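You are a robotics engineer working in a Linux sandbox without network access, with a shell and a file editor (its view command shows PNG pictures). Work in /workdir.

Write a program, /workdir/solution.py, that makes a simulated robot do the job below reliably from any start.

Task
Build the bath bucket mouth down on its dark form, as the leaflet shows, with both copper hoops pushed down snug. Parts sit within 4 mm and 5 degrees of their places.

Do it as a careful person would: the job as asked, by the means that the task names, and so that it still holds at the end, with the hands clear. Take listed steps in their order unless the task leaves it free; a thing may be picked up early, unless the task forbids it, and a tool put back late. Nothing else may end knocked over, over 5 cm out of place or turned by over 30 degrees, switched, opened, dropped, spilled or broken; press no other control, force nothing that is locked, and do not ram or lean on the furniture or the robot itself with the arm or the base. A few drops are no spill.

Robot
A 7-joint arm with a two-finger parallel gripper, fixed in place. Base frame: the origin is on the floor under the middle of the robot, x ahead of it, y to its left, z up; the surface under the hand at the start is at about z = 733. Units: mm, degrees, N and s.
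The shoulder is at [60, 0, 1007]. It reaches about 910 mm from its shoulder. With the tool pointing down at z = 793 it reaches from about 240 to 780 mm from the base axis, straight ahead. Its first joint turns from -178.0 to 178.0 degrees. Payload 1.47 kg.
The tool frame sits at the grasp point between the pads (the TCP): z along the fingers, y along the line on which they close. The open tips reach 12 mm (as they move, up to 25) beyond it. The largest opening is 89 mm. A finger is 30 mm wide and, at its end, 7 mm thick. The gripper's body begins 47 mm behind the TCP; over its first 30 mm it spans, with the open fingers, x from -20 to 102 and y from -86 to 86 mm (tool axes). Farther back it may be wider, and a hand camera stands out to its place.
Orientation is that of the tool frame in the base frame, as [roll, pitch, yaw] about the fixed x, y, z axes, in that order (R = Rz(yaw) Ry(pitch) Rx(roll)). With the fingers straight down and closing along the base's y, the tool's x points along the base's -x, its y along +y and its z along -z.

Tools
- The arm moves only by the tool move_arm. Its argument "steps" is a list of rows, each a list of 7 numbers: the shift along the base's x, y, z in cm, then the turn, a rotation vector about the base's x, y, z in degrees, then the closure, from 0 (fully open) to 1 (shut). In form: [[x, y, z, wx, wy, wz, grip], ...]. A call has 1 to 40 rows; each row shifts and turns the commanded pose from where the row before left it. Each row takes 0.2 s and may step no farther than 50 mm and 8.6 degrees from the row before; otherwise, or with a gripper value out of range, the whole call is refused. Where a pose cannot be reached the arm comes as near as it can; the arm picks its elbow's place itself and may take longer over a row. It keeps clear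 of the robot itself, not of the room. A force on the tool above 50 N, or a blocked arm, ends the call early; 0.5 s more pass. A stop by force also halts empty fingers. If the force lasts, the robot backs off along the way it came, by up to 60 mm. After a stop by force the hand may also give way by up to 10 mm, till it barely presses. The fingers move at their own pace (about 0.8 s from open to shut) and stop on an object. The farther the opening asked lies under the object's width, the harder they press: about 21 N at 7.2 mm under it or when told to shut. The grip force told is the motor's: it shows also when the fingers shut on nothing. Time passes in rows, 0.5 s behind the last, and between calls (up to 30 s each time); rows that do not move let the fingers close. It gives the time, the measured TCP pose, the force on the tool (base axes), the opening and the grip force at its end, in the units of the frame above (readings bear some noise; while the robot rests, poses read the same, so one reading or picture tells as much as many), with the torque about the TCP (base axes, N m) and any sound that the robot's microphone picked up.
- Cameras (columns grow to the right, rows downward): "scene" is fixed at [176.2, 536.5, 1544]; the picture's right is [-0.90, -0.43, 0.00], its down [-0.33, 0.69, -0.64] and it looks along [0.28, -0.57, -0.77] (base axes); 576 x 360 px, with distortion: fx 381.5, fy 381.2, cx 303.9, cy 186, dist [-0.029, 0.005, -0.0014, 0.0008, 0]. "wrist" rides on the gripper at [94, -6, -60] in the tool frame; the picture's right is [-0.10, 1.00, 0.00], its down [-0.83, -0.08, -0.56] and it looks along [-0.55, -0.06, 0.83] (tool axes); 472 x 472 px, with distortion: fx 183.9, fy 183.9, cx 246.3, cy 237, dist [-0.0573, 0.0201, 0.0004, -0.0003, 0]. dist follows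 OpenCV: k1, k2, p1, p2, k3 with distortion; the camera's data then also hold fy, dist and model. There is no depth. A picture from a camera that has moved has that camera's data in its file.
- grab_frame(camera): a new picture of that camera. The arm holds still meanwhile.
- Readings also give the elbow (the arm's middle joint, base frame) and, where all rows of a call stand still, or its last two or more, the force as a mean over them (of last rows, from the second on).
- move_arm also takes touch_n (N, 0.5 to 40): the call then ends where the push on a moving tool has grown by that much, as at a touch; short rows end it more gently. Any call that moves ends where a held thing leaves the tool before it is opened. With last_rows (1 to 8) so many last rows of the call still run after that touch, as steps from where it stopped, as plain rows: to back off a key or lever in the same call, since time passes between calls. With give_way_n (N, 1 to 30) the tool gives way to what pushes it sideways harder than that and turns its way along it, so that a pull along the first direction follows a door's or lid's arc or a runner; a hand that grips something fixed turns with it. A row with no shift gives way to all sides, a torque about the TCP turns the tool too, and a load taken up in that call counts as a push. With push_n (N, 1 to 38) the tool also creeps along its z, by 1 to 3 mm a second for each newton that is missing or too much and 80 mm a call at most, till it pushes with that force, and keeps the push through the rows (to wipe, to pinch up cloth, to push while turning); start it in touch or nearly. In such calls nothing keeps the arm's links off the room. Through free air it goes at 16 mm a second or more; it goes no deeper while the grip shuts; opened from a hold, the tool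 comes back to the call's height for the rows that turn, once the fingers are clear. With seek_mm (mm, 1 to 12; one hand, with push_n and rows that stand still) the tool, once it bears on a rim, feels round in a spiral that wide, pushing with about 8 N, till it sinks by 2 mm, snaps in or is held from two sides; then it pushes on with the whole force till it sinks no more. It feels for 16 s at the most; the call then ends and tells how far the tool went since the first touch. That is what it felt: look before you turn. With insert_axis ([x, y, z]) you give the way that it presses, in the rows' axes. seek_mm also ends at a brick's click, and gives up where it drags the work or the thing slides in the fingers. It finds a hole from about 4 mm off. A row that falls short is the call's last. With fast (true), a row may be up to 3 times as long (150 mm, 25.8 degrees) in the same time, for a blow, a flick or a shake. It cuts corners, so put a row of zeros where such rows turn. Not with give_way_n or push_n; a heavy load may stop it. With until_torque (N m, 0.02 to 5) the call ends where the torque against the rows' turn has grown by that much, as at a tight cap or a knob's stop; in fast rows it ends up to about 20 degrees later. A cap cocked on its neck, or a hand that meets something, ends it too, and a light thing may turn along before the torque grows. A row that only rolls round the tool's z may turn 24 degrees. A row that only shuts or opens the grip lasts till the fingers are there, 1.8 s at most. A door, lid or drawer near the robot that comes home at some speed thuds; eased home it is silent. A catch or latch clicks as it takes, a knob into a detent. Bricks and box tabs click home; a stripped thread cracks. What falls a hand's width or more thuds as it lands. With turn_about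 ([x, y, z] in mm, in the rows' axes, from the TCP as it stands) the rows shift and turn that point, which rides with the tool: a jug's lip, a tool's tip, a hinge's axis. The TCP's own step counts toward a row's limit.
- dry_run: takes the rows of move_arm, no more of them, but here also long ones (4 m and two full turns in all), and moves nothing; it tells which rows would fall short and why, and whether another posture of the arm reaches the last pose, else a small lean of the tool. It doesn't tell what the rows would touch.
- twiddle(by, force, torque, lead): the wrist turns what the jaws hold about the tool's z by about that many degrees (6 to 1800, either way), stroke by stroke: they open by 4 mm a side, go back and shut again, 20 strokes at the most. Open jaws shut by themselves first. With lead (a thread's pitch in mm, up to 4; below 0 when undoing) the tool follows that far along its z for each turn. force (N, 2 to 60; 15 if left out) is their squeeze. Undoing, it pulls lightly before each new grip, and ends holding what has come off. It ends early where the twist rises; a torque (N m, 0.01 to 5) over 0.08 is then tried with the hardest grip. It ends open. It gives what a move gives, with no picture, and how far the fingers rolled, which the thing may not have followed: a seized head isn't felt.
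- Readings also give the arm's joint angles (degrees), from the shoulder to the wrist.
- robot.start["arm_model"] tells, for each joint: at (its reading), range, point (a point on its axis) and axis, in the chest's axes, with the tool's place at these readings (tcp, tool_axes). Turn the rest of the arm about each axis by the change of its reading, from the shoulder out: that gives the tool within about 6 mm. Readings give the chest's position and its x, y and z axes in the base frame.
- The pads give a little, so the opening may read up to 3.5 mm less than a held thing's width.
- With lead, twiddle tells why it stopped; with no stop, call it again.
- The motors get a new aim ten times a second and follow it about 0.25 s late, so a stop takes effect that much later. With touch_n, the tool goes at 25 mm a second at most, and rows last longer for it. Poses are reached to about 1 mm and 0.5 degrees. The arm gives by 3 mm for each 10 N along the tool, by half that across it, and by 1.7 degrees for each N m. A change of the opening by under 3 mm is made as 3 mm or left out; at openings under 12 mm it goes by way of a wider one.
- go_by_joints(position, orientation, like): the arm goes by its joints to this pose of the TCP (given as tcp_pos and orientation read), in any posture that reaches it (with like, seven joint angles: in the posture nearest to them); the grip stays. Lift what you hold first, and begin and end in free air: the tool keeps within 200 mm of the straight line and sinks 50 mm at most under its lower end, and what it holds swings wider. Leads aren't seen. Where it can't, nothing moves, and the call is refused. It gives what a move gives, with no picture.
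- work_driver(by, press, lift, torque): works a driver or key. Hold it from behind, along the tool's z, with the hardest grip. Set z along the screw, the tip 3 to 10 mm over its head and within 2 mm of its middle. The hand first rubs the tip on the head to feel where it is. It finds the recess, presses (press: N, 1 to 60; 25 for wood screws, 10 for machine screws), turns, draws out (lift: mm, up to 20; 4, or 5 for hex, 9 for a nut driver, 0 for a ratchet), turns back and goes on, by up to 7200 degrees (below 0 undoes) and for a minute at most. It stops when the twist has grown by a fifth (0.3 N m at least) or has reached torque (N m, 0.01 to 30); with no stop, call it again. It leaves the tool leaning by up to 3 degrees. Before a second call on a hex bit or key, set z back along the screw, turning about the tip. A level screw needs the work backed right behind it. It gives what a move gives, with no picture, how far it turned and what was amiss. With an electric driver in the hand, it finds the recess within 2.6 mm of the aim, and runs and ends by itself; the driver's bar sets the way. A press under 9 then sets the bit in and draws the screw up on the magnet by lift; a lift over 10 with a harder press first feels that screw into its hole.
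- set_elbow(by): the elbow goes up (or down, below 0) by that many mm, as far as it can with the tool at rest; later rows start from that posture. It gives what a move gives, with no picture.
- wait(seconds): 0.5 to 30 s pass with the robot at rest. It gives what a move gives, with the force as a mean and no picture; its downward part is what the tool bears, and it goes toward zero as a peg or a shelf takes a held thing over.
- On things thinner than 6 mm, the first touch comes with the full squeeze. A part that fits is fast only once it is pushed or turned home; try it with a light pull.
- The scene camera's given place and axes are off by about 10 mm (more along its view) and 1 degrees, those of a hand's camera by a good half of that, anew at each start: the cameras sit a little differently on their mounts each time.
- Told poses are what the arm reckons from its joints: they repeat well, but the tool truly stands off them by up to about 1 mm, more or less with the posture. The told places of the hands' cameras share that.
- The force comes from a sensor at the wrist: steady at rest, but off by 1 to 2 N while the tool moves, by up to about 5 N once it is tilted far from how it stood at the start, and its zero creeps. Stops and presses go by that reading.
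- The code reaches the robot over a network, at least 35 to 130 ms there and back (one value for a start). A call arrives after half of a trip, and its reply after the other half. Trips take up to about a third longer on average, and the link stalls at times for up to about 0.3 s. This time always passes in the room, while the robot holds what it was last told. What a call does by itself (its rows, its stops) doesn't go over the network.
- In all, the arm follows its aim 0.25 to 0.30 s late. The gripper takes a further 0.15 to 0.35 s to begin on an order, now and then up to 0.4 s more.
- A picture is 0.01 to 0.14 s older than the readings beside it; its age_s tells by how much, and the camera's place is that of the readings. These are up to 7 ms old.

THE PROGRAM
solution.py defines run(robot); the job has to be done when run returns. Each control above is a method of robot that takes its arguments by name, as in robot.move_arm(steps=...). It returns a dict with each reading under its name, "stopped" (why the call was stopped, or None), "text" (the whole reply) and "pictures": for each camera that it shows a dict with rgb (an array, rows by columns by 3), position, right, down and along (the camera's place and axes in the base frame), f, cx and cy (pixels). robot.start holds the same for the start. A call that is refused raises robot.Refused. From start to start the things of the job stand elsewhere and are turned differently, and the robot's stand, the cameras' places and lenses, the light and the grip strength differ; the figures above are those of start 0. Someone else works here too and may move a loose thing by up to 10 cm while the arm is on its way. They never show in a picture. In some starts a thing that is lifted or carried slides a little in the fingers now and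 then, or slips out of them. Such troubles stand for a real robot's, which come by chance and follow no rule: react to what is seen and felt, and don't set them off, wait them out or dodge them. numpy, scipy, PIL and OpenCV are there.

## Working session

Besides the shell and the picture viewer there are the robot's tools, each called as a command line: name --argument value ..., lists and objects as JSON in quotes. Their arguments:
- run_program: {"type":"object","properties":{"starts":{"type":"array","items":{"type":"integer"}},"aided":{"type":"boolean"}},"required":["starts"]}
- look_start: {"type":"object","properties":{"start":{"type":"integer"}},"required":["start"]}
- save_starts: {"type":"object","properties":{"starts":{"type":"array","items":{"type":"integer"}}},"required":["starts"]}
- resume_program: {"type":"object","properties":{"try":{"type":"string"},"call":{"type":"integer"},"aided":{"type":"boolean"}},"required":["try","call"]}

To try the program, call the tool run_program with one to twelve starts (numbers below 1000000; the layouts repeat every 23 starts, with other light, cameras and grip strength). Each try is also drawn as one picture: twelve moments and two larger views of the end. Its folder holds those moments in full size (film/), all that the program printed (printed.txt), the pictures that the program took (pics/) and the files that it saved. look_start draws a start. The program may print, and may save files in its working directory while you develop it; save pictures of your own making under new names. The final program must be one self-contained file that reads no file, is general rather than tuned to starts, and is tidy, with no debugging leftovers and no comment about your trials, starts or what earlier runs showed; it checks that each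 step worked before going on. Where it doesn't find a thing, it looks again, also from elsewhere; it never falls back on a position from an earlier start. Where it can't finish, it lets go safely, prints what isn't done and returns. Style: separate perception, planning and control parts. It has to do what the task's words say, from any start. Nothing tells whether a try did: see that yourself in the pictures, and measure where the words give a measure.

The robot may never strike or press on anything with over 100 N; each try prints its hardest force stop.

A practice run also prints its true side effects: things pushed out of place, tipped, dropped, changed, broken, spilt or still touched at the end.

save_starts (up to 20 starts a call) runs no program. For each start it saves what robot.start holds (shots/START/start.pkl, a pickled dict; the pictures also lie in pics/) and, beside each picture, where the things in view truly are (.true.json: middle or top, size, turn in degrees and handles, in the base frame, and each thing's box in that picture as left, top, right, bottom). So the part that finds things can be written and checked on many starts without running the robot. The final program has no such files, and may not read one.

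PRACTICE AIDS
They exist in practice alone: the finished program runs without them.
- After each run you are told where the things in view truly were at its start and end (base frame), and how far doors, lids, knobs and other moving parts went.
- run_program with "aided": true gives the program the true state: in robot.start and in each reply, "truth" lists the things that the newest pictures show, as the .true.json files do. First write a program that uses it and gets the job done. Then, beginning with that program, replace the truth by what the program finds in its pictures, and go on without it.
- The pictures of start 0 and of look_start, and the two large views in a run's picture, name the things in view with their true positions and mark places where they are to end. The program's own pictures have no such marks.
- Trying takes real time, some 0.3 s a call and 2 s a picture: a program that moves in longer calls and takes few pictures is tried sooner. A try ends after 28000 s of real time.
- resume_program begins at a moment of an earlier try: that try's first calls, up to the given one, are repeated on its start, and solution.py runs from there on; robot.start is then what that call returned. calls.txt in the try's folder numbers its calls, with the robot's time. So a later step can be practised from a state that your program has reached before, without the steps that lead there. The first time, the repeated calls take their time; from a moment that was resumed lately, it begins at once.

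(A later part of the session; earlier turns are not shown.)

```bash
cd /workdir && ls && wc -l src/*.py && cat build.sh dev.py x1.py
```

```text
__pycache__
build.sh
c.py
dev.py
e1.py
e10.py
e11.py
e12.py
e13.py
e14.py
e15.py
e16.py
e17.py
e18.py
e19.py
e2.py
e20.py
e21.py
e22.py
e3.py
e4.py
e5.py
e6.py
e7.py
e8.py
e9.py
ed.py
h.sh
hp.py
l.py
lib.py
m1.py
m2.py
m3.py
mont.py
n.py
old
p.py
pics
runs
shots
solution.py
src
start0
t.py
t2.py
t3.py
t4.py
tr.sh
truth.py
v
x1.py
x2.py
x3.py
z.py
   112 src/00_base.py
   125 src/10_shapes.py
   103 src/20_kit.py
   190 src/30_view.py
    76 src/31_board.py
    78 src/32_lines.py
   436 src/33_parts.py
   217 src/40_space.py
   128 src/41_grips.py
   315 src/42_plans.py
    91 src/50_arm.py
   139 src/60_scout.py
   206 src/61_handler.py
   234 src/62_builder.py
  2450 total
#!/bin/bash
# build.sh [extra files]: src + extras -> solution.py
cd /workdir; cat src/*.py "$@" > solution.py; python3 -m py_compile solution.py && wc -l solution.py
import pickle,os,traceback,time,glob
np.set_printoptions(precision=1,suppress=True,linewidth=200)
RES='049_start102'; REV=[]; LOG=[]; FULL={}; CALLS=[0]; NOW=[0]
def say(*a):
    with open('trace.txt','a') as f: print(f'{CALLS[0]:4d} {NOW[0]:5.0f}',*[round(float(x),2) if isinstance(x,(float,np.floating)) else x for x in a],file=f)
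def look(self,name=''):
    picture = self.robot.grab_frame(camera="wrist")["pictures"]["wrist"]
    LOG.append(dict(name=name,call=CALLS[0],cam='wrist',pic={k:v for k,v in picture.items() if k!='rgb'},pose=self.pose.copy(),gap=self.gap))
    return View(picture, self.pose, self.mount, self.pose, self.gap)
Arm.look=look
def eul(T): return Rotation.from_matrix(T[:3,:3]).as_euler('xyz',degrees=True)
def delta(A,B): D=inverse(A)@B; return f'{D[:3,3]} {eul(D)}'
class Counted:
    def __init__(s,r): s.r=r; s.start=r.start; s.Refused=r.Refused
    def __getattr__(s,n):
        def f(**k):
            CALLS[0]+=1; FULL[CALLS[0]]=[n,k]
            try: o=getattr(s.r,n)(**k)
            except s.Refused as e: CALLS[0]-=1; raise
            NOW[0]=o.get('time_s',NOW[0]); FULL[CALLS[0]].append({a:b for a,b in o.items() if a!='pictures'})
            if o.get('stopped') and 'touch_n' not in k: say('STOP',o['stopped'],o['force'])
            if o.get('sound') or 'thud' in o.get('text',''): say('SOUND',o.get('sound'))
            return o
        return f
def keep(w,name):
    b=w.bench; k=b.kit; kinds={k.stave:0,k.bottom:1,k.hoops[0]:2,k.hoops[1]:3}
    st=getattr(w,'st',None) or {k:w.arm.robot.start[k] for k in ('arm_model','chest position','chest axes')}
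    pickle.dump(dict(s=k.scale,B=b.board,m=w.arm.mount,st=st,opening=w.arm.opening,loose=[(kinds[t.shape],t.pose) for t in b.loose],built={n:t.pose for n,t in b.built.items()},
      obst=[t and (t.shape.corners,t.pose) for t in (b.leaflet,b.basket)],call=CALLS[0],joints=w.arm.joints),open(name,'wb'))
def unkeep(f):
    d=pickle.load(open(f,'rb')); k=Kit(d['s']); b=Bench(k,d['B']); sh=[k.stave,k.bottom,*k.hoops]
    b.loose=[Thing(sh[i],p) for i,p in d['loose']]; b.built={n:Thing(b.places[n].shape,p) for n,p in dict(d['built']).items()}
    b.leaflet,b.basket=[o and Thing(loft(*np.split(o[0],2),7),o[1]) for o in d['obst']]
    return d,b,Planner(d['st'],d['m'][:3,3])
def resume(robot):
    q=np.array(robot.start['joint angles']) if 'joint angles' in robot.start else None; r=robot.r.wait(seconds=0.5)
    fs=sorted(glob.glob(f'/workdir/runs/{RES}*/s_*.pkl'))[::-1]
    f=min(fs,key=lambda f:np.abs(pickle.load(open(f,'rb'))['joints']-r['joint angles']).max().round(1))
    d,b,pl=unkeep(f); w=Builder.__new__(Builder); w.st=d['st']; CALLS[0]=d['call']+1; print('resumed',f[14:])
    a=w.arm=Arm.__new__(Arm); a.robot=robot; a.note(r); a.mount=d['m']; a.opening=d['opening']
    w.planner=pl; w.kinematics=pl.kinematics; w.bench=b; w.load=w.job=w.just_seen=None; w.strategy=Strategy(pl,b); w.find_bench=lambda:None
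    return w
def spy(cls,name,after=None,before=None):
    g=globals(); old=getattr(cls,name) if cls else g[name]
    def new(*a,**k):
        if before: before(*a,**k)
        r=old(*a,**k)
        if after: after(r,*a,**k)
        return r
    setattr(cls,name,new) if cls else g.__setitem__(name,new)
def where(b,t): P=inverse(b.board)@(t.pose if hasattr(t,'pose') else t); return f'{P[:3,3].round().astype(int)} h{heading(P[:3,2]):.0f} x{P[2,0]:.1f} z{P[2,2]:.1f}'
def spies():
    spy(Builder,'step',before=lambda w,n:(keep(w,f's_{CALLS[0]:04d}.pkl'),say('STEP',n)))
    spy(Handler,'pick',lambda r,w,m:say(' picked',r,w.arm.gap,m.grasp.grip.width,w.arm.force),lambda w,m:say(' pick',where(w.bench,m.part),f'c{m.grasp.cost:.0f} ->',where(w.bench,m.place)))
    spy(Handler,'push',None,lambda w,m:say(' push',where(w.bench,m.part),'->',where(w.bench,m.track[-1]),f'lean {angle_between(m.way[0][:3,2],-UP):.0f} g{m.opening}'))
    spy(Bench,'find_again',lambda r,b,V,t,*g:say('  seen',EdgeMatch(V,[r],b.others(r),2).score(),delta(t.pose,r.pose),where(b,r)))
    spy(Bench,'survey',lambda r,b,V,*e:say('survey',len(b.built),[where(b,t) for t in b.loose if not b.is_racked(t)],len(b.loose)))
    spy(None,'fit_load',lambda r,v,l,*f:(LOG[-1].update(load=l.pose,radius=l.shape.radius),say('  load',r[1],delta(l.pose,r[0].pose))))
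    spy(Arm,'touch',lambda r,a,*p,**k:(a.stopped or r>1) and say('  touch',k['force'],r,a.force,(a.stopped or '')[:30]))
    spy(None,'find_band',lambda r,V,k,B,H:say('  band',r[1],'h %.1f'%((r[0][2,3]-B[2,3])-H[0]-14),eul(inverse(B)@r[0])[:2]))
    spy(Bench,'refit',lambda r,b,V,t,*g:t in b.built.values() and REV.append([r[1],*(inverse(t.pose)@r[0].pose)[:3,3]]))
    def rev(r,b,V):
        R=np.array(REV[::-1]+[[1,0,0,0]]*2*(len(REV)<2)); REV.clear(); say('  review',len(V),r,len(b.built),R[:,0].min(),'r',R[1:,1].mean(),'t',R[1:,2].mean(),'max',np.abs(R[:,1:]).max(0))
    spy(Bench,'review',rev)
    spy(None,'refind_board',lambda r,V,k,B:say('  board',delta(B,r)))
    spy(Trouble,'__init__',None,lambda s,m:say('TROUBLE',m))
def run(robot):
    robot=Counted(robot); spies()
    try:
        if robot.start.get('time_s',1)>0: w=resume(robot)
        else: w=Builder(robot)
        main(w)
    except Exception as e: print('EXC',repr(e),[(f.name,f.lineno) for f in traceback.extract_tb(e.__traceback__)][-4:])
    finally: pickle.dump(LOG,open('log.pkl','wb')); pickle.dump(FULL,open('full.pkl','wb'))
def main(w):
    w.build(); w.withdraw(); print('missing',len(w.missing()))
def main(w):
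    w.take_stock(); w.build(); w.withdraw(); print('missing',len(w.missing()))
```

```bash
cd /workdir && cat src/33_parts.py
```

```text
# ======================================================================================
# Perception: the parts
# ======================================================================================

LEAFLET_WIDTH = 440.0


def nearest_views(views, point, count=7):
    showing = [view for view in views if view.shows(view.project(point))] or views
    return sorted(showing, key=lambda view: np.linalg.norm(view.eye - point))[:count]


def separation(a, b, limit=10.0):
    """The room between two things, up to the limit; below 0 where they overlap."""
    if np.linalg.norm(a.centre - b.centre) > a.shape.radius + b.shape.radius + limit:
        return limit
    return min(p.distance(apply(q.pose, np.vstack([q.shape.edges[:, 0], q.shape.hulls[0].centre])), limit).min()
               for p, q in ((a, b), (b, a)))


def swing_outline(views, line, outline, centres, covers=()):
    """Swings a flat outline round a line, from each of these centres (along it, away from it).

    Gives the best support that the views lend it, and its frame there: x along the line.
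    """
    base = frame(line.mean(0), line[1] - line[0], x=(0.3, 0.5, 0.8))
    along, away = base[:3, 2], level(np.arange(0, 360, 4.0)) @ base[:3, :3].T
    flat = np.add(outline, np.reshape(centres, (-1, 1, 1, 2)))
    corners = base[:3, 3] + flat[..., :1] * along + flat[..., 1:] * away[:, None]
    covers = [thing for thing in covers if thing.distance(line, 40.0).min() < 40]
    support, shown = line_support(nearest_views(views, base[:3, 3]), corners, np.roll(corners, 1, 2), 3, covers)
    score = np.sqrt(support.sum(0) / (shown.sum(0) + 1)).mean(-1)
    k, n = np.unravel_index(score.argmax(), score.shape)
    return score[k, n], frame(corners[k, n].mean(0), np.cross(along, away[n]), x=along)


def stave_guesses(views, lines, kit, covers):
    """Scored poses of staves that have one of the lines as an edge."""
    half_length, half_width = kit.stave_length / 2, 22.0 * kit.scale
    oblong = np.array([(-1, -1), (1, -1), (1, 1), (-1, 1)]) * (half_length, half_width)
    for line in lines:
        half, ways = np.linalg.norm(line[1] - line[0]) / 2, []
        if 14 < half < half_length + 8:
            ways.append((0, oblong, [(sign * (half_length - half), half_width + more)
                                     for sign in (-1, 1) for more in (-1, 1)]))
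        if 14 < half < half_width + 5:
            ways.append((1, oblong[:, ::-1], [(aside, half_length) for aside in (-3, 0, 3)]))
        for long_axis, outline, centres in ways:
            score, pose = swing_outline(views, line, outline, centres, covers)
            yield score, frame(pose[:3, 3] - 3 * abs(pose[2, 2]) * UP, pose[:3, long_axis], x=pose[:3, 2])


def bottom_guesses(views, lines, kit):
    outline = dodecagon(kit.bottom_apothem, 0)[:, :2]
    for line in lines:
        if 28 < np.linalg.norm(line[1] - line[0]) < 50:
            yield swing_outline(views, line, outline, [(0, kit.bottom_apothem)])


def hoop_guesses(lines, kit):
    """Scored poses of level circles that many of the lines are chords of."""
    radius, chords = kit.hoop_radii.mean(), (lines[:, 1] - lines[:, 0]) * (1, 1, 0)
    lengths = np.minimum(np.linalg.norm(chords, axis=1, keepdims=True), radius)
    inward = np.cross(UP, unit(chords)) * np.sqrt(radius ** 2 - lengths ** 2 / 12)
    centres = np.vstack([lines.mean(1) + inward, lines.mean(1) - inward])
    sectors = np.degrees(np.arctan2(*np.vstack([inward, -inward]).T[:2])) // 10
    for centre in centres:
        near = np.linalg.norm((centres - centre) * (1, 1, 0.5), axis=1) < 9
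        yield len(set(sectors[near])) / 36, shift(*centres[near].mean(0) - 3 * UP)


def leaning_hoop_guesses(lines, kit):
    """Scored poses of circles at any slant that many of the lines are chords of."""
    radius, middles, chords = kit.hoop_radii.mean(), lines.mean(1), lines[:, 1] - lines[:, 0]
    depths = np.sqrt(radius ** 2 - np.minimum(np.linalg.norm(chords, axis=1), radius) ** 2 / 12)
    for k, angle in itertools.product(range(len(lines)), range(0, 360, 5)):
        pose = frame(middles[k], chords[k], x=UP) @ turn(0, 0, angle) @ shift(depths[k], 0, 0) @ turn(90, 0, 0)
        (x, y, z), (u, v, _) = apply(inverse(pose), middles).T, (unit(chords) @ pose[:3, :3]).T
        on = (np.abs(np.hypot(x, y) - depths) < 5) & (np.abs(z) < 10) & (np.abs(x * v - y * u) > 0.97 * np.hypot(x, y))
        sectors = np.degrees(np.arctan2(y[on], x[on])) // 10
        yield len(set(sectors)) / 36 + on.mean() / 10, pose @ turn(180 * (pose[2, 2] < 0), 0, 0)


def best_guesses(guesses, least, count, spacing):
    """The best poses that differ from each other."""
    chosen = []
    for score, pose in sorted(guesses, key=lambda guess: -guess[0]):
        if score > least and all(np.linalg.norm(pose[:3, 3] - other[:3, 3]) > spacing for other in chosen):
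            chosen.append(pose)
    return chosen[:count]


def best_fit(views, things, others, stages=ROUGH):
    """The best fit from these starts, and its score, which is the lower the more it cuts into others."""
    views, fits = nearest_views(views, things[0].centre), []
    for thing in things:
        found, score = fit(views, thing, others, stages)
        overlap = -min([separation(found, other, 0.0) + 1.5 for other in others] + [0])
        fits.append((found, score - 0.03 * min(overlap, 4)))
    return max(fits, key=lambda entry: entry[1])


def turned_over(stave):
    """The stave in the four ways in which it may fill its place."""
    return [Thing(stave.shape, stave.pose @ turn(*spin)) for spin in np.vstack([np.zeros(3), 180 * np.eye(3)])]


def fit_stave(views, stave, others):
    """The best fit of a stave near this pose, whichever way round it lies, and its score."""
    stave, score = best_fit(views, turned_over(stave), others)
    for _ in range(3):
        nearby = [Thing(stave.shape, stave.pose @ change) for sign in (-1, 1) for change in (
            shift(3 * sign, 0, 0), shift(0, 3 * sign, 0), shift(0, 0, 4 * sign), turn(0, 0, 9 * sign),
            turn(0, 4 * sign, 0))]
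        rival, better = best_fit(views, turned_over(stave)[1:] + nearby, others, FINE)
        if better < score + 0.01:
            return (rival, better) if better > score else (stave, score)
        stave, score = rival, better
    return stave, score


def copper_bonus(view, part):
    """Tells the poses of a hoop apart by colour, where edges alone would be misled."""
    wall = apply(part.pose, [hull.centre for hull in part.shape.hulls])
    shown = view.redness(wall).compressed()
    return shown.mean() if len(shown) > 1 else 0.0


def find_band(views, kit, board, heights):
    """The pose of the clearest copper band round the wall, its middle at one of these heights, and its contrast."""
    ways, levels = level(np.arange(0, 360, 3.0)), np.arange(0, 200, 0.5)
    wall = apply(board, ways[:, None] * (kit.outer_radius(levels) + kit.hoop_wall / 2)[:, None] + levels[:, None] * UP)
    facing = [np.maximum(ways @ unit(apply(inverse(board), view.eye) * (1, 1, 0)) - 0.55, 1e-6) ** 2 for view in views]
    unrolled = np.ma.average(np.ma.stack([view.redness(wall) for view in views]), 0,
                             np.repeat(np.array(facing)[..., None], len(levels), 2))
    unrolled = unrolled.filled(np.ma.median(unrolled))
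    band = np.clip(kit.hoop_height + 0.5 - np.abs(np.arange(-30, 31)), 0, 1)
    contrast = ndimage.correlate1d(unrolled, band / band.sum() - (1 - band) / (1 - band).sum(), axis=1)
    found = []
    for tilt in itertools.product(np.arange(-16, 16.1, 0.5), repeat=2):
        lean = turn(*tilt, 0)
        at = 2 * (heights[:, None] + kit.hoop_radii.mean() * ways @ lean[2, :3])
        scores = contrast[np.arange(len(ways)), at.round().astype(int).clip(0)].mean(1)
        found.append((board @ shift(0, 0, heights[scores.argmax()]) @ lean, scores.max()))
    return max(found, key=lambda entry: entry[1])


def bare_seats(views, kit, seats):
    """Those of the seats at which the views show the dark form rather than light wood."""
    faces, lips = {}, []
    spots = [[(x, y, z) for y in (-10, 0, 10)] for x, z in ((4, 5), (10, -42.5 * kit.scale))]
    for seat, view in itertools.product(seats, views):
        if unit(view.eye - seat.centre) @ seat.pose[:3, 0] > 0.3:
            red, _, blue = sample(view.rgb, view.project(apply(seat.pose, spots))).mean(1).T
            faces.setdefault(seat, []).append((red - blue)[0])
            lips.append((red - blue)[1])
    return [seat for seat, warmth in faces.items() if max(warmth) < np.median(lips) + 19]


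def fit_load(view, load, felt=False):
    """A held part as the view shows it, in the tool's frame, and its score.

    It may have sagged or slid, but not along its length if that has just been felt. Of a stave that is
    seen edge-on only the short edges between the pads tell this, so they are rated on their own.
    """
    tool, pads, chance = view.carrier, shift(0, 0, 18), np.random.default_rng(0)
    across, pivot = load.pose[1, :3] ** 2, (inverse(load.pose) @ pads)[:3, 3]
    stiffness = 0.3 + 8 * np.r_[across + 5 * felt * UP, 1 - across[:2], across[0]]
    down, sag = unit(-tool[2, :3] * (1, 0, 1) + (0, 0, 0.1)), 0.15 * np.cross(tool[2, :3], load.centre - pads[:3, 3])
    short = np.abs(unit(load.shape.edges[:, 1]) @ load.pose[1, :3]) > 0.9
    ends, fits = Shape(load.shape.hulls, load.shape.edges[short]), []
    for size in np.linspace(0, 1, 60):
        slide = size * (chance.uniform(0, 12) * down + chance.normal(0, (3, 0, 3)))
        slide -= felt * (slide @ load.pose[:3, 2]) * load.pose[:3, 2]
        spin = size * chance.normal(0, (0, 10, 0)) + chance.uniform(0, size > 0) * sag
        start = Thing(load.shape, tool @ shift(*slide) @ pads @ turn(*spin) @ inverse(pads) @ load.pose)
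        found, score = fit([view], start, (), WIDE if len(fits) % 2 else ROUGH, stiffness, pivot)
        held, rating = Thing(load.shape, inverse(tool) @ found.pose), score + copper_bonus(view, found)
        if short.mean() < 0.06:
            whole, tips = (EdgeMatch([view], [part], (), 3).score(1.3) for part in (found, Thing(ends, found.pose)))
            rating = whole + 0.45 * tips + 0.02 * min((held.centre - load.centre) @ down + 0.5, 0)
        change = sum(map(np.linalg.norm, difference(load.pose, held.pose)))
        fits.append((rating - min(0.01 * change, 0.09), held, score))
    return max(fits, key=lambda entry: entry[0])[1:]


def find_leaflet(lines, board, table):
    """The leaning sheet behind the board, as a wedge; None if the lines show none."""
    local = apply(inverse(board), lines)
    lines = lines[(local[..., 0].min(1) > 150) & (lines[..., 2].min(1) > table + 25)]
    lengths = np.linalg.norm(lines[:, 1] - lines[:, 0], axis=1)
    found = [(800, None, None)]
    for line in lines[(lengths > 50) & (np.abs(lines[:, 1, 2] - lines[:, 0, 2]) < 4)][:40]:
        back = np.cross(line[1] - line[0], UP)
        for lean in range(10, 46, 2):
            sheet = frame(line.mean(0), UP, x=back * (back @ board[:3, 0])) @ turn(0, lean, 0)
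            on = np.abs(apply(inverse(sheet), lines)[..., 0]).max(1) < 4
            found.append((lengths[on].sum(), sheet, lines[on]))
    _, sheet, lines = max(found, key=lambda entry: entry[0])
    if sheet is None:
        return None
    ends = apply(inverse(sheet), lines)[..., 1].ravel()
    ends = max((ends[(ends >= first) & (ends < first + LEAFLET_WIDTH)] for first in ends), key=len)
    ys = np.percentile(ends, (0.5, 99.5)) + (-8, 8)
    foot = (table - sheet[2, 3]) / sheet[2, 2]
    return Thing(box((-2, 80), ys, (foot, foot + 0.75 * (ys[1] - ys[0])), spacing=8), sheet)


def find_basket(lines, scores, table):
    """The basket, from the corner that two sides of its rim make; None if the lines show none."""
    lengths = np.linalg.norm(lines[:, 1] - lines[:, 0], axis=1)
    keep = (lines[..., 2].min(1) > table + 45) & (np.ptp(lines[..., 2], axis=1) < 12) & (lengths > 55)
    lines, weights = lines[keep], (lengths * scores ** 2)[keep]
    found = [(25, None, None)]
    for a, b in itertools.permutations(lines[:40], 2):
        u, v = unit((a[1] - a[0]) * (1, 1, 0)), unit((b[1] - b[0]) * (1, 1, 0))
        corner = a.mean(0) + u * (u @ (b.mean(0) - a.mean(0)))
        rim = frame(corner, UP, x=a.mean(0) - corner)
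        if abs(u @ v) < 0.1 and (b.mean(0) - corner) @ rim[:3, 1] > 0:
            local = apply(inverse(rim), lines)
            arms = [((np.abs(local[..., 1 - k]) < 8) & (np.abs(local[..., k] - 150) < 160)
                     & (np.abs(local[..., 2]) < 10)).all(1) for k in (0, 1)]
            if min(arm.sum() for arm in arms) > 0:
                rim = rim @ shift(*(np.average(local[arms[1 - k], :, k].mean(1), weights=weights[arms[1 - k]])
                                    for k in (0, 1)), local[arms[0] | arms[1], :, 2].mean())
                found.append((2 * np.sqrt(weights[arms[0]].sum() * weights[arms[1]].sum()), rim, rim[2, 3] - table))
    _, rim, height = max(found, key=lambda entry: entry[0])
    if rim is None:
        return None
    outline = np.array([(-3, 10, 0), (10, -3, 0), (325, -3, 0), (325, 325, 0), (-3, 325, 0)])
    return Thing(loft(outline - height * UP, outline + 3 * UP, spacing=6), rim)


class Bench:
    """What is known of the things on the table. Parts are loose until they are built in."""

    def __init__(self, kit, board):
        self.kit, self.leaflet, self.basket = kit, None, None
        self.built, self.loose, self.corrections = {}, [], collections.Counter()
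        self.set_board(board)

    def set_board(self, board):
        kit, self.board = self.kit, board
        self.table_height = board[2, 3] - kit.board_thickness
        table = box((-900, 900), (-900, 900), (-200, -kit.board_thickness), spacing=100)
        self.fixtures = [Thing(table, board)] + kit.fixtures(board)
        self.places = {name: Thing(part.shape, board @ part.pose) for name, part in kit.places.items()}
        self.built = {name: self.places[name] for name in self.built}

    def others(self, *parts):
        things = self.fixtures + [self.leaflet, self.basket] + list(self.built.values()) + self.loose
        return [thing for thing in things if thing and thing not in parts]

    def loose_of(self, shape):
        return [part for part in self.loose if part.shape is shape]

    def loose_near(self, name, aside, above):
        """A loose part that stands within so many mm beside and above a place, or None."""
        place = self.places[name]
        for part in self.loose_of(place.shape):
            offset = part.centre - place.centre
            if abs(part.pose[2, 2]) > 0.95 and np.hypot(*offset[:2]) < aside and abs(offset[2]) < above:
                return part
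        return None

    def fallen_hoops(self):
        """The hoops that lie across the form without hanging round the wall."""
        return [part for name, place in self.places.items() for part in self.loose_of(place.shape)
                if place.shape in self.kit.hoops and not self.loose_near(name, 12, 80)
                and np.hypot(*(part.centre - place.centre)[:2]) < 2.1 * place.shape.radius]

    def build_in(self, name, part=None):
        self.loose = [other for other in self.loose if other is not part]
        self.built[name] = self.places[name]

    def is_racked(self, stave):
        foot = apply(inverse(self.board) @ stave.pose, (0, 0, -self.kit.stave_length / 2))
        return stave.pose[2, 2] > 0.97 and np.linalg.norm(foot - self.kit.slots, axis=1).min() < 8

    def is_over_table(self, point):
        """Whether the point lies among the things that are known to stand on the table."""
        corners = np.vstack([thing.corners for thing in (self.fixtures[1], self.leaflet, self.basket) if thing])
        return cv2.pointPolygonTest(cv2.convexHull(np.float32(corners[:, :2])), tuple(point[:2]), True) > -20

    def may_rest(self, part, slack=4.5):
        """Whether the part would touch something there, and be inside nothing."""
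        gap = min(separation(part, other) for other in self.others(part, self.basket, self.leaflet))
        return abs(gap) < slack and all(thing.distance(part.centre[None]) > least
                                        for thing, least in ((self.leaflet, 12), (self.basket, 0)) if thing)

    def is_inside_others(self, stave):
        core = apply(stave.pose, list(itertools.product([0], (-15, 0, 15), range(-42, 43, 14))))
        return sum((other.distance(core) < 0).sum() for other in self.others(stave)) > 1

    def resting(self, part):
        """The part, raised out of the table or the board if it seems to be sunk into them."""
        sunk = [-min(separation(part.moved(lift * UP), other) for other in self.fixtures[:2]) for lift in (0, 1)]
        return part.moved(np.clip(sunk[0], 0, 3) * (sunk[0] - sunk[1] > 0.8) * UP)

    def settled(self, stave):
        """A lying stave as it would drop flat on the table, if nothing fixed is under it."""
        centre = np.r_[stave.centre[:2], self.table_height + self.kit.stave_thickness / 2]
        flat = Thing(stave.shape, frame(centre, stave.pose[:3, 2] * (1, 1, 0), x=stave.pose[2, 0] * UP))
        return flat if separation(flat, self.fixtures[1]) > 0 else stave

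    def refit(self, views, part, guesses=()):
        """The part where the views show it, and its score. It is taken to have stayed unless they tell otherwise."""
        others = self.others(part)
        found, score = fit(views, part, others, ROUGH, STEADY)
        nearby = [part.moved(way * axis) for way in (5, -5, 11, -11) for axis in part.pose[:3, :3].T]
        rival, better = best_fit(views, [part, *nearby, *guesses], others)
        if part.shape is self.kit.stave and part in self.loose:
            rival, better = fit_stave(views, rival, others)
        return (rival, better) if better > score + 0.07 else (found, score)

    def find_again(self, views, part, guesses=()):
        """Corrects the pose of a loose part from new views, and gives the part as it is now."""
        found, score = self.refit(views, part, guesses)
        if score < (0.4 if part.shape in self.kit.hoops else 0.45 if self.may_rest(found) else 0.6):
            raise Trouble("a part is not where it was")
        self.loose[self.loose.index(part)] = found = self.resting(found)
        return found

    def review(self, views):
        """Checks the bucket. Parts out of place count as loose again; gives the names of those that have gone.

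        Once the wall is begun, it is left to the staves to centre the bottom.
        """
        kit, gone, is_walled = self.kit, [], len(self.built) > 1
        bare = bare_seats(views, kit, [place for place in self.places.values() if place.shape is kit.stave])
        for name, place in reversed(self.places.items()):
            if place.shape in kit.hoops:
                gone += self.review_hoop(views, name)
            elif name in self.built:
                found, score = self.refit(views, place, [place.moved(lift * UP) for lift in (17, 23, 29, 35)])
                if self.is_hooped():
                    found = Thing(place.shape, place.pose @ shift(0, 0, found.centre[2] - place.centre[2]))
                offset, spin = map(np.linalg.norm, difference(place.pose, found.pose))
                limit = min(2.6 + 0.5 * self.corrections[name], 4)
                if place.shape is kit.bottom:
                    limit = 15 if is_walled else 4
                if place in bare or score < 0.3:
                    gone.append(name)
                elif offset > limit or spin > limit + 1:
                    self.corrections[name] += 1
                    self.loose.append(found)
                    del self.built[name]
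        self.built = {name: part for name, part in self.built.items() if name not in gone}
        return gone

    def review_hoop(self, views, name):
        """Looks for a hoop round the wall. Gives its name if it was built in and has gone."""
        place, known = self.places[name], self.loose_near(name, 12, 80)
        if name in self.built or known or self.lacks(place.shape):
            height = place.centre[2] - self.board[2, 3]
            heights = np.arange(height - 14, height + 14 if name in self.built else self.kit.rim, 0.5)
            pose, contrast = find_band(views, self.kit, self.board, heights)
            self.loose = [part for part in self.loose if part is not known]
            if contrast < 0.1:
                return [name] * (name in self.built)
            if not (name in self.built and self.is_down(name, pose, 3.5)):
                self.built.pop(name, None)
                self.loose.append(Thing(place.shape, pose))
        return []

    def is_hooped(self):
        """Whether a hoop is so far down that the parts inside it can be off only in height."""
        return any(name in self.built or self.loose_near(name, 5, 12)
                   for name, place in self.places.items() if place.shape in self.kit.hoops)

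    def is_down(self, name, pose, slack):
        """Whether a hoop at this pose is level and as far down as its place, but for the slack."""
        return pose[2, 3] < self.places[name].centre[2] + slack and angle_between(pose[:3, 2], UP) < 2.5 + slack / 2

    def survey(self, views, earlier=()):
        """Finds the obstacles, and the parts that are not accounted for; `earlier` tells where they may be."""
        kit, board = self.kit, self.board
        lines, scores = find_lines(views, self.table_height - 5, self.table_height + 185)

        def unexplained(count=400):
            return lines[apart_from(lines, self.others(), 3)][:count]

        def seen_before(*shapes):
            return [part.pose for part in earlier if part.shape in shapes]

        self.leaflet = self.leaflet or find_leaflet(lines, board, self.table_height)
        aside = apart_from(lines, self.others(), 15)
        aside &= kit.board.hulls[0].distance(apply(inverse(board), lines) * (1, 1, 0)).min(1) > 0
        self.basket = self.basket or find_basket(lines[aside], scores[aside], self.table_height)

        if self.lacks(kit.bottom):
            poses = best_guesses(bottom_guesses(views, unexplained(), kit), 0.3, 6, 8) + seen_before(kit.bottom)
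            poses += [board @ shift(*kit.stand) @ shift(x, y, kit.bottom_apothem) @ turn(90, 0, 0)
                      for x in (-10, 10) for y in (-20, 0, 20)]
            self.adopt(views, [Thing(kit.bottom, pose @ shift(0, 0, z)) for pose in poses for z in (-4, 4)], 0.5)
        poses = seen_before(*kit.hoops)
        poses += [board @ turn(0, 0, side) @ shift(-aside, 0, kit.rim - aside / 2) @ turn(0, -12 - aside / 2, 0)
                  for side in range(0, 360, 30) for aside in (10, 25) if len(self.built) > STAVES]
        for guesses, *choice in ((hoop_guesses, 0.12, 6, 30), (leaning_hoop_guesses, 0.3, 16, 6)):
            hoops = list(filter(self.lacks, kit.hoops))
            if hoops:
                poses += best_guesses(guesses(unexplained(900), kit), *choice)
                self.adopt(views, [Thing(hoop, pose) for pose in poses for hoop in hoops], 0.38)
                poses = []
        poses = [board @ shift(x, 0, 0) @ kit.in_slot(slot, np.sign(slot[1]))
                 for slot in kit.slots for x in (-24, -12, 0, 12, 24)] + seen_before(kit.stave)
        covers = []
        for _ in range(2):
            if self.lacks(kit.stave):
                guesses = [(score, pose) for score, pose in stave_guesses(views, unexplained(), kit, covers)
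                           if score > 0.4 and self.may_rest(Thing(kit.stave, pose), 11)]
                poses += best_guesses(guesses, 0.4, 40, 8)
                self.adopt(views, [Thing(kit.stave, pose) for pose in poses], 0.5)
                poses, covers = [], self.others(*self.fixtures, self.leaflet, self.basket)

    def lacks(self, shape):
        return sum(thing.shape is shape for thing in self.others()) < (STAVES if shape is self.kit.stave else 1)

    def adopt(self, views, guesses, least):
        """Takes in the guesses that the views bear out, the surest first."""
        fits = [best_fit(views, [guess], self.others()) for guess in guesses]
        is_stave = bool(guesses) and guesses[0].shape is self.kit.stave
        if is_stave:
            poses = best_guesses([(score, part.pose) for part, score in fits], 0.28, 30, 4)
            fits = [best_fit(views, turned_over(Thing(self.kit.stave, pose)), self.others()) for pose in poses]
        for part, _ in sorted(fits, key=lambda found: -found[1]):
            twins = [other for other in self.others() if abs(other.shape.radius / part.shape.radius - 1) < 0.1
                     and np.linalg.norm(part.centre - other.centre) < 0.15 * part.shape.radius]
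            if self.lacks(part.shape) and not twins:
                part, score = best_fit(views, [part], self.others())
                if is_stave and score > 0.4:
                    part, score = fit_stave(views, part, self.others())
                if score > least and self.may_rest(part) and not (is_stave and self.is_inside_others(part)):
                    self.loose.append(self.resting(part))
```

```bash
cd /workdir && cat src/62_builder.py src/61_handler.py
```

```text
# ======================================================================================
# Control: the job
# ======================================================================================

MOST_STEPS = 150
MOST_TROUBLES = 7
PRESS_SIDES = (45, -135, 135, -45)


class Builder(Handler):
    """Goes through the steps of the leaflet. Each step brings the next part nearer to its place."""

    def loose_part(self, name):
        parts = self.bench.loose_of(self.bench.places[name].shape)
        if not parts:
            raise Trouble(f"{name} is not in sight")
        return parts[0]

    def inspect(self):
        gone = self.bench.review(self.look_at_form())
        if gone:
            raise Trouble(f"{gone[0]} has gone from the bucket")

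    def lay_bottom(self, name):
        on_form = self.bench.loose_near(name, 75, 5)
        if on_form:
            self.centre_bottom(name, on_form)
            return
        move = self.strategy.for_bottom(self.loose_part(name))
        if move is None:
            raise Trouble("there is no way to grip the bottom")
        if self.pick(move):
            self.bring_over(move.place, 15 * UP)
            self.arm.touch(self.tool_for(move.place, UP), force=5, step=4)
            self.check_grip()
            self.bench.loose.append(self.release(10))

    def centre_bottom(self, name, bottom):
        """Pushes the bottom by its sides until it lies true on the form."""
        bench, home = self.bench, self.bench.places[name]
        for slack in np.linspace(1.2, 2.2, 10):
            bottom = bench.find_again(self.look_at_form(), bottom, [home])
            offset = (bottom.centre - home.centre) * (1, 1, 0)
            spin = wrap(heading(bottom.pose[:3, 0]) - heading(home.pose[:3, 0]), 30)
            if max(np.linalg.norm(offset), abs(spin)) < slack:
                bench.build_in(name, bottom)
                return
            outward, point, stroke = self.strategy.nudge(offset, spin)
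            start = self.poise(point + (FINGER_WIDTH / 2 + 4) * outward - 2.2 * UP, outward)
            self.arm.move(moved(start, -4 * outward), step=4)
            self.arm.settle(moved(start, stroke - 4 * outward), step=4)
            self.arm.move_by(5 * outward)
        raise Trouble("the bottom could not be centred")

    def stand_stave(self, name):
        bench, seat = self.bench, self.bench.places[name].pose
        astray = bench.loose_near(name, 20, 45)
        if astray and astray.pose[:3, 0] @ seat[:3, 0] > 0.8 and astray.pose[2, 2] > 0:
            self.right_stave(name, astray)
            return
        move = self.strategy.next_for_seat(seat)
        if move is None:
            raise Trouble("no stave that can be gripped is in sight")
        if isinstance(move, Push):
            self.push(move)
        elif self.pick(move):
            if move.place is seat:
                self.seat_stave(name)
            else:
                self.put_aside(move)

    def seat_stave(self, name):
        """Stands the held stave in the groove, lets it lean on the form, and looks whether it does."""
        bench, kit, seat = self.bench, self.bench.kit, self.bench.places[name]
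        foot = shift(0, 0, -kit.stave_length / 2)
        place = seat.pose @ foot @ shift(-0.6, 0, 0) @ turn(0, 1, 0) @ inverse(foot)
        smooth = self.insert(place, kit.lip - kit.floor, 6)
        self.release()
        found, score = fit([self.arm.look()], seat, bench.others(), ROUGH, STEADY)
        bench.build_in(name)
        if not smooth or score < 0.45 or apart(seat.pose, found.pose) > 3 or len(bench.built) > STAVES:
            self.inspect()

    def right_stave(self, name, stave):
        """Presses a stave that has risen back into the groove, or slides one that has shifted back to its seat."""
        arm, bench, seat = self.arm, self.bench, self.bench.places[name]
        out, aside, rise = (stave.centre - seat.centre) @ seat.pose[:3, :3]
        has_risen = rise > 2 and np.hypot(out, aside) < 2.5 + rise / 10
        if bench.is_hooped() or has_risen and bench.corrections[name] % 2:
            start = self.poise(apply(stave.pose, (bench.kit.stave_length / 2 + 6) * UP), seat.pose[:3, 0])
            arm.touch(moved(start, -(rise + 9) * seat.pose[:3, 2]), force=25)
            arm.move_by(10 * UP)
        else:
            move = self.strategy.along_wall(stave, seat.pose)
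            if move is None:
                raise Trouble(f"there is no way to grip {name}")
            self.just_seen = stave
            self.pick(move)
            arm.touch(self.tool_for(seat.pose, max(rise, 0) * UP + move.lift), force=6, step=1)
            arm.touch(moved(arm.pose, -(max(rise, 0) + 3) * UP), force=10)
            arm.move_by(GIVE * arm.force * UP)
            self.release()
        bench.build_in(name, stave)
        self.inspect()

    def clear_away(self, hoop):
        move = self.strategy.hoop_aside(hoop)
        if move is None:
            raise Trouble("there is no way to grip a hoop")
        if self.pick(move):
            self.put_aside(move)
            self.take_stock()

    def fit_hoop(self, name):
        if self.bench.loose_near(name, 5, 80):
            self.press_hoop(name)
            return
        move = self.strategy.for_hoop(self.loose_part(name))
        if move is None:
            self.clear_away(self.loose_part(name))
        elif self.pick(move):
            self.hang_hoop(move)

    def hang_hoop(self, move):
        """Brings the held hoop down round the rim, and lets it slide onto the wall."""
        arm = self.arm
        tilts = [move.place] + between(move.place, self.strategy.dipped(move), 1, 1)

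        def tool_at(height):
            return min((self.tool_for(place, height * UP) for place in tilts), key=lambda pose: pose[2, 2])

        self.bring_over(move.place, 80 * UP)
        for height in (35, 15):
            arm.settle(tool_at(height), step=10)
            self.check_load()
        arm.settle(tool_at(11), step=8)
        arm.touch(tool_at(0), force=4)
        arm.touch(*between(arm.pose, self.tool_for(tilts[-1]), 1, 1), force=4)
        self.release(10)
        self.inspect()

    def press_hoop(self, name):
        """Pushes a hoop that hangs round the wall down at four sides, and looks how it sits then."""
        bench = self.bench
        hoop, count = bench.loose_near(name, 5, 80), bench.corrections[name]
        bench.corrections[name] += 1
        sides = level(self.kinematics.bearing(hoop.centre) + np.array(PRESS_SIDES))
        for outward in sorted(sides, key=lambda side: side @ hoop.pose[:3, 2]):
            self.press_edge(hoop, bench.places[name], outward, (0.5, 1.2, 0)[count % 3])
        self.inspect()
        hoop = bench.loose_near(name, 5, 80)
        if hoop and bench.is_down(name, hoop.pose, min(count - 0.9, 3)):
            bench.build_in(name, hoop)
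        elif count > 4:
            raise Trouble(f"{name} does not go down")

    def press_edge(self, hoop, place, outward, play):
        """Runs the fingertips down the wall, this much off it, onto the hoop's edge, and pushes it home."""
        arm, kit, origin = self.arm, self.bench.kit, self.bench.board[:3, 3]

        def on_wall(height):
            return origin + (kit.outer_radius(height) + FINGER_WIDTH / 2 + play) * outward + height * UP

        def edge_of(part):
            slope = -outward @ part.pose[:3, 2]
            return (part.centre - origin)[2] + kit.hoop_height / 2 + kit.hoop_radii.mean() * slope

        edge, home = edge_of(hoop), edge_of(place)
        start = on_wall(edge + 6) + 5 * outward
        poised = self.poise(start, outward)
        arm.settle(moved(poised, on_wall(edge + 5) - start), step=3)
        arm.touch(moved(poised, on_wall(edge - 3) - start), force=3, step=0.7)
        if arm.pose[2, 3] - poised[2, 3] + edge + 6 > home - 1.5:
            arm.touch(moved(poised, on_wall(home - 5) - start), force=25, step=1)
        arm.move_by(5 * outward + 8 * UP)

    def missing(self):
        return [name for name in self.bench.places if name not in self.bench.built]

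    def take_stock(self):
        """Finds out anew where everything is."""
        bench, views = self.bench, self.look_round()
        bench.set_board(refind_board(views, bench.kit, bench.board))
        near = self.look_at_form()
        earlier, bench.loose = bench.loose, []
        bench.review(near)
        bench.survey(views + near, earlier)

    def step(self, name):
        kit, shape = self.bench.kit, self.bench.places[name].shape
        in_the_way = [hoop for hoop in self.bench.fallen_hoops() if hoop.shape is not shape]
        if in_the_way:
            self.clear_away(in_the_way[0])
        else:
            {kit.bottom: self.lay_bottom, kit.stave: self.stand_stave}.get(shape, self.fit_hoop)(name)

    def build(self):
        """Takes step after step, and takes stock whenever one goes wrong."""
        self.find_bench()
        self.strategy = Strategy(self.planner, self.bench)
        troubles, in_doubt = collections.Counter(), False
        for _ in range(MOST_STEPS):
            try:
                if in_doubt:
                    self.let_go()
                    self.take_stock()
                    in_doubt = False
                if not self.missing():
                    return
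                self.step(self.missing()[0])
            except (Trouble, ValueError) as trouble:
                print(f"Trouble: {trouble}.")
                in_doubt = True
                troubles[len(self.bench.built)] += 1
                if troubles[len(self.bench.built)] > MOST_TROUBLES:
                    return

    def withdraw(self):
        """Lets go, and raises the hand clear of everything."""
        self.let_go()
        arm = self.arm
        way = self.planner.ascent(Space(self.bench.others()), arm.pose, arm.joints, arm.gap)
        arm.move(*(pose for pose, _ in way if pose[2, 3] < self.bench.table_height + 260))


def run(robot):
    builder = Builder(robot)
    for stage in (builder.build, builder.withdraw):
        try:
            stage()
        except Exception as error:
            print(f"Gave up: {error}.")
    missing = builder.missing() if builder.bench else ["all parts"]
    print(f"Not in place: {', '.join(missing)}." if missing else "The bucket is built, with both hoops pushed down.")
# ======================================================================================
# Control: handling parts
# ======================================================================================

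# How far the downward hand gives for each newton on it.
GIVE = np.array([0.15, 0.15, 0.3])


class Handler(Scout):
    """Carries out transfers and pushes. `job` is the transfer under way."""

    def __init__(self, robot):
        super().__init__(robot)
        self.strategy = self.job = self.just_seen = None

    def reach_in(self, pose):
        """Goes the last bit of the way to a part, and gives up if the fingers meet something."""
        start = self.arm.pose
        if self.arm.touch(pose, force=8, step=4) > 3:
            self.arm.move(start, step=15)
            raise Trouble("the fingers met something on their way in")
        self.arm.move(pose)

    def pick(self, move):
        """Has a close look at the part, grips it and lifts it. Tells whether the plan still held."""
        arm = self.arm
        arm.grip(move.grasp.opening)
        if move.part is self.just_seen:
            self.travel(move.grasp.before)
        else:
            self.just_seen = self.bench.find_again(self.look_closely(move.grasp.before), move.part)
            before, move = arm.pose, self.strategy.again(move, self.just_seen)
            if move is None or apart(before, move.grasp.before) > 25:
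                return False
            arm.opening = move.grasp.opening
            arm.move(move.grasp.before, step=15)
        self.job, self.just_seen = move, None
        self.reach_in(move.grasp.pose)
        self.bench.loose.remove(move.part)
        self.load = Thing(move.part.shape, inverse(move.grasp.pose) @ move.part.pose)
        self.close_on(move.grasp)
        self.pull_free(move.lift)
        self.check_grip()
        return True

    def pull_free(self, lift):
        """Lifts the load gently. A stave that is stuck upright is rocked to and fro until it comes."""
        arm, start, part = self.arm, self.arm.pose, self.job.part
        stands = part.shape is self.bench.kit.stave and abs(part.pose[2, 2]) > 0.9
        for lean in both_ways(*[18] * 6) if stands else both_ways(3):
            if lean:
                self.rock(start @ turn(0, lean, 0))
            if arm.touch(moved(arm.pose, lift), force=np.clip(10 + arm.force[2], 4, 10), step=4) < 10:
                if lean:
                    self.check_load()
                return
        self.rock(start)
        raise Trouble("a part did not come free")

    def rock(self, attitude):
        """Turns the hand into an attitude about the load's far end, keeping up a light pull."""
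        arm, space = self.arm, Space(self.bench.others())
        way = [arm.pose] + between(arm.pose, attitude, np.inf, 4)
        for before, after in zip(way, way[1:]):
            spin, lever = difference(before, after)[1], -1.5 * arm.pose[:3, :3] @ self.load.centre
            goal = moved(arm.pose, apply(turn(*spin), lever) - lever + GIVE * (arm.force + 7 * UP), spin)
            if self.planner.room(space, goal, arm.gap) < 3 or self.kinematics.solve(goal, arm.joints) is None:
                return
            arm.touch(goal, force=8, step=4)
            self.check_grip()

    def close_on(self, grasp):
        """Shuts the fingers; again a little higher if they catch on the support."""
        arm = self.arm
        arm.grip(0)
        for height in (1.2, 2.4):
            if arm.gap > grasp.grip.width + 3.5:
                arm.grip(grasp.opening)
                arm.move(moved(grasp.pose, height * UP))
                arm.grip(0)
        self.check_grip()

    def check_grip(self):
        width = self.job.grasp.grip.width
        if self.arm.gap < max(width - 5, width / 3):
            raise Trouble("the part is not between the fingers")
        if self.arm.gap > width + 4:
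            raise Trouble("the fingers hold something other than was meant")

    def check_load(self, felt=False):
        """Looks how the part sits in the hand by now."""
        self.check_grip()
        load, score = fit_load(self.arm.look(), self.load, felt)
        if score < 0.35:
            raise Trouble("the part in the hand is not seen where it should be")
        self.load = load

    def tool_for(self, place, offset=(0, 0, 0)):
        return moved(place @ inverse(self.load.pose), offset)

    def bring_over(self, place, offset):
        """Carries the load to near its place, and makes sure that it can be set down as it sits in the hand."""
        self.travel(self.tool_for(place, offset))
        self.check_load()
        if self.planner.room(Space(self.bench.others()), self.tool_for(place), self.arm.gap) < 0:
            raise Trouble("the part has slid too far in the fingers")

    def feel_foot(self, perch):
        """Touches a stave down at a place, to learn how far it has slid along its length."""
        arm, contact = self.arm, self.tool_for(perch)
        arm.touch(moved(contact, 12 * UP), force=4, step=4)
        felt = 1.5 < arm.touch(moved(contact, -6 * UP), force=3, step=0.8) < 17
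        if felt:
            self.load = Thing(self.load.shape, self.load.pose @ shift(0, 0, contact[2, 3] - arm.pose[2, 3]))
        arm.move_by(12 * UP, step=6)
        self.check_load(felt)

    def insert(self, place, depth, outward):
        """Lowers a stave's foot into a groove of this depth, coming from a little outward.

        Tells whether that went smoothly.
        """
        arm, across, gripped = self.arm, unit(place[:3, 0] * (1, 1, 0)), self.load
        self.bring_over(place, (depth + 25) * UP + 2 * outward * across)
        smooth = apart(gripped.pose, self.load.pose) < 1.6
        for error in (0, 0, -1.2, 1.2, -2.4, 2.4):
            if outward and not smooth:
                self.feel_foot(moved(place, depth * UP + 2 * outward * across))
            entry = moved(place, (depth + 7) * UP + error * across)
            if arm.touch(self.tool_for(entry, outward * across), self.tool_for(entry), force=4, step=4) < 2.5:
                self.check_load()
                arm.settle(self.tool_for(entry), step=3)
                if arm.touch(self.tool_for(entry, -(depth + 8) * UP), force=5, step=1.5) < 1 + 0.55 * depth:
                    self.check_grip()
                    return smooth
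            arm.move_by(12 * UP + outward * across, step=8)
            self.check_load()
            smooth = False
        raise Trouble("a stave's foot did not go into its groove")

    def release(self, spare=14):
        """Opens the fingers and draws them off the part. Gives the part as it was left."""
        arm = self.arm
        part = Thing(self.load.shape, arm.pose @ self.load.pose)
        arm.grip(self.job.grasp.grip.width + spare)
        self.job = self.load = None
        arm.move(arm.pose @ shift(0, 0, -30), step=10)
        return part

    def put_aside(self, move):
        """Stands a stave in a slot, or lays a part flat."""
        if move.part.shape is self.bench.kit.stave and abs(move.place[2, 2]) > 0.5:
            self.insert(move.place, self.bench.kit.slot_height, 0)
        else:
            self.bring_over(move.place, 30 * UP)
            self.arm.move(self.tool_for(move.place), step=10)
            self.arm.touch(self.tool_for(move.place, (1 - HOVER) * UP), force=3)
        self.bench.loose.append(self.release())

    def push(self, move):
        """Has a close look at a lying stave, pushes it if it is still there, and finds it again."""
        arm, bench, part = self.arm, self.bench, move.part
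        arm.grip(move.opening)
        if part is not self.just_seen:
            self.just_seen = bench.find_again(self.look_round(part.centre), part)
            return
        self.strategy.pushed_from.append(part)
        self.travel(move.before)
        self.reach_in(move.way[0])
        arm.touch(*move.way[1:], force=7, step=6)
        arm.move_by(RUN_UP * unit(difference(move.way[-1], move.way[-2])[0]))
        arm.touch(moved(arm.pose, 20 * UP), force=8, step=5)
        guesses = [bench.settled(Thing(part.shape, pose)).moved(0 * UP, spin * UP)
                   for pose in move.track[1::2] for spin in (0, 12, -12, 25, -25)]
        guesses += [part.moved(difference(move.way[0], pose)[0]) for pose in move.way[2::2]]
        self.just_seen = bench.find_again(self.look_round(guesses[-1].centre), part, guesses)
        if apart(part.pose, self.just_seen.pose) < 3:
            self.strategy.failed_at.append(move.track[3])
            raise Trouble("a stave did not follow a push")

    def poise(self, tips, across):
        """Brings the shut fingertips to a point from above, and gives the tool's pose there."""
        pose = self.planner.upright(Space(self.bench.others()), tips, across)
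        if self.arm.opening:
            self.arm.grip(0)
        self.travel(moved(pose, 15 * UP))
        self.reach_in(pose)
        return pose

    def let_go(self):
        """Gives up a transfer: puts back what the hand holds, or else sets it down where it is."""
        arm, job = self.arm, self.job
        if job:
            self.strategy.failed_at += [job.grasp.pose, job.place]
        if self.load and arm.gap > 1.2:
            goal = job.grasp.pose
            try:
                if apart(arm.pose, goal) > LIFT + 5:
                    self.travel(moved(goal, job.lift))
            except Trouble:
                goal = moved(arm.pose, (self.bench.table_height - arm.pose[2, 3]) * UP)
            arm.touch(goal, force=5, step=3)
            self.bench.loose.append(self.release(job.grasp.opening - job.grasp.grip.width))
        self.job = self.load = self.just_seen = None
```

```bash
cd /workdir && ls runs | tail -15; cat tr.sh; ./tr.sh 050_102 1200 1500 | cut -c1-220 | head -60
```

```text
047_start89
048_start89
049_start100
049_start101
049_start102
049_start103
049_start92
049_start93
049_start94
049_start95
049_start96
049_start97
049_start98
049_start99
050_start102
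#!/bin/bash
# tr.sh RUN_start lo hi
grep -v "  load\|band 0.0\|touch 8 1\.\|touch \(9\..\|10.0\) 1\.\|board \[0. 0. 0.\]" runs/${1/_/_start}/trace.txt | awk -v a=$2 -v b=$3 '$1>=a && $1<=b' | cut -c1-${4:-150}
1456  2253   review 6 [] 7 0.46 r 0.42 t -0.35 max [1.1 1.3 0.4]
1456  2253 survey 7 ['[ -65 -274    9] h-95 x-0.0 z1.0', '[ 41 -33  89] h-39 x0.3 z0.7', '[-76 -46  64] h30 x0.1 z1.0', '[ 48 -76  64] h119 x0.1 z1.0'
1456  2253 STEP stave 2
1456  2253  pick [ 41 -33  89] h-39 x-0.2 z0.7 c0 -> [-70 280  14] h0 x0.0 z1.0
1479  2313   seen 0.58 [-1.1 -0.   0. ] [-0.2 -0.6 -0. ] [ 42 -32  89] h-38 x-0.2 z0.7
1484  2322  picked True 3.1 3.45 [-0.9  1.5 -1.7]
```

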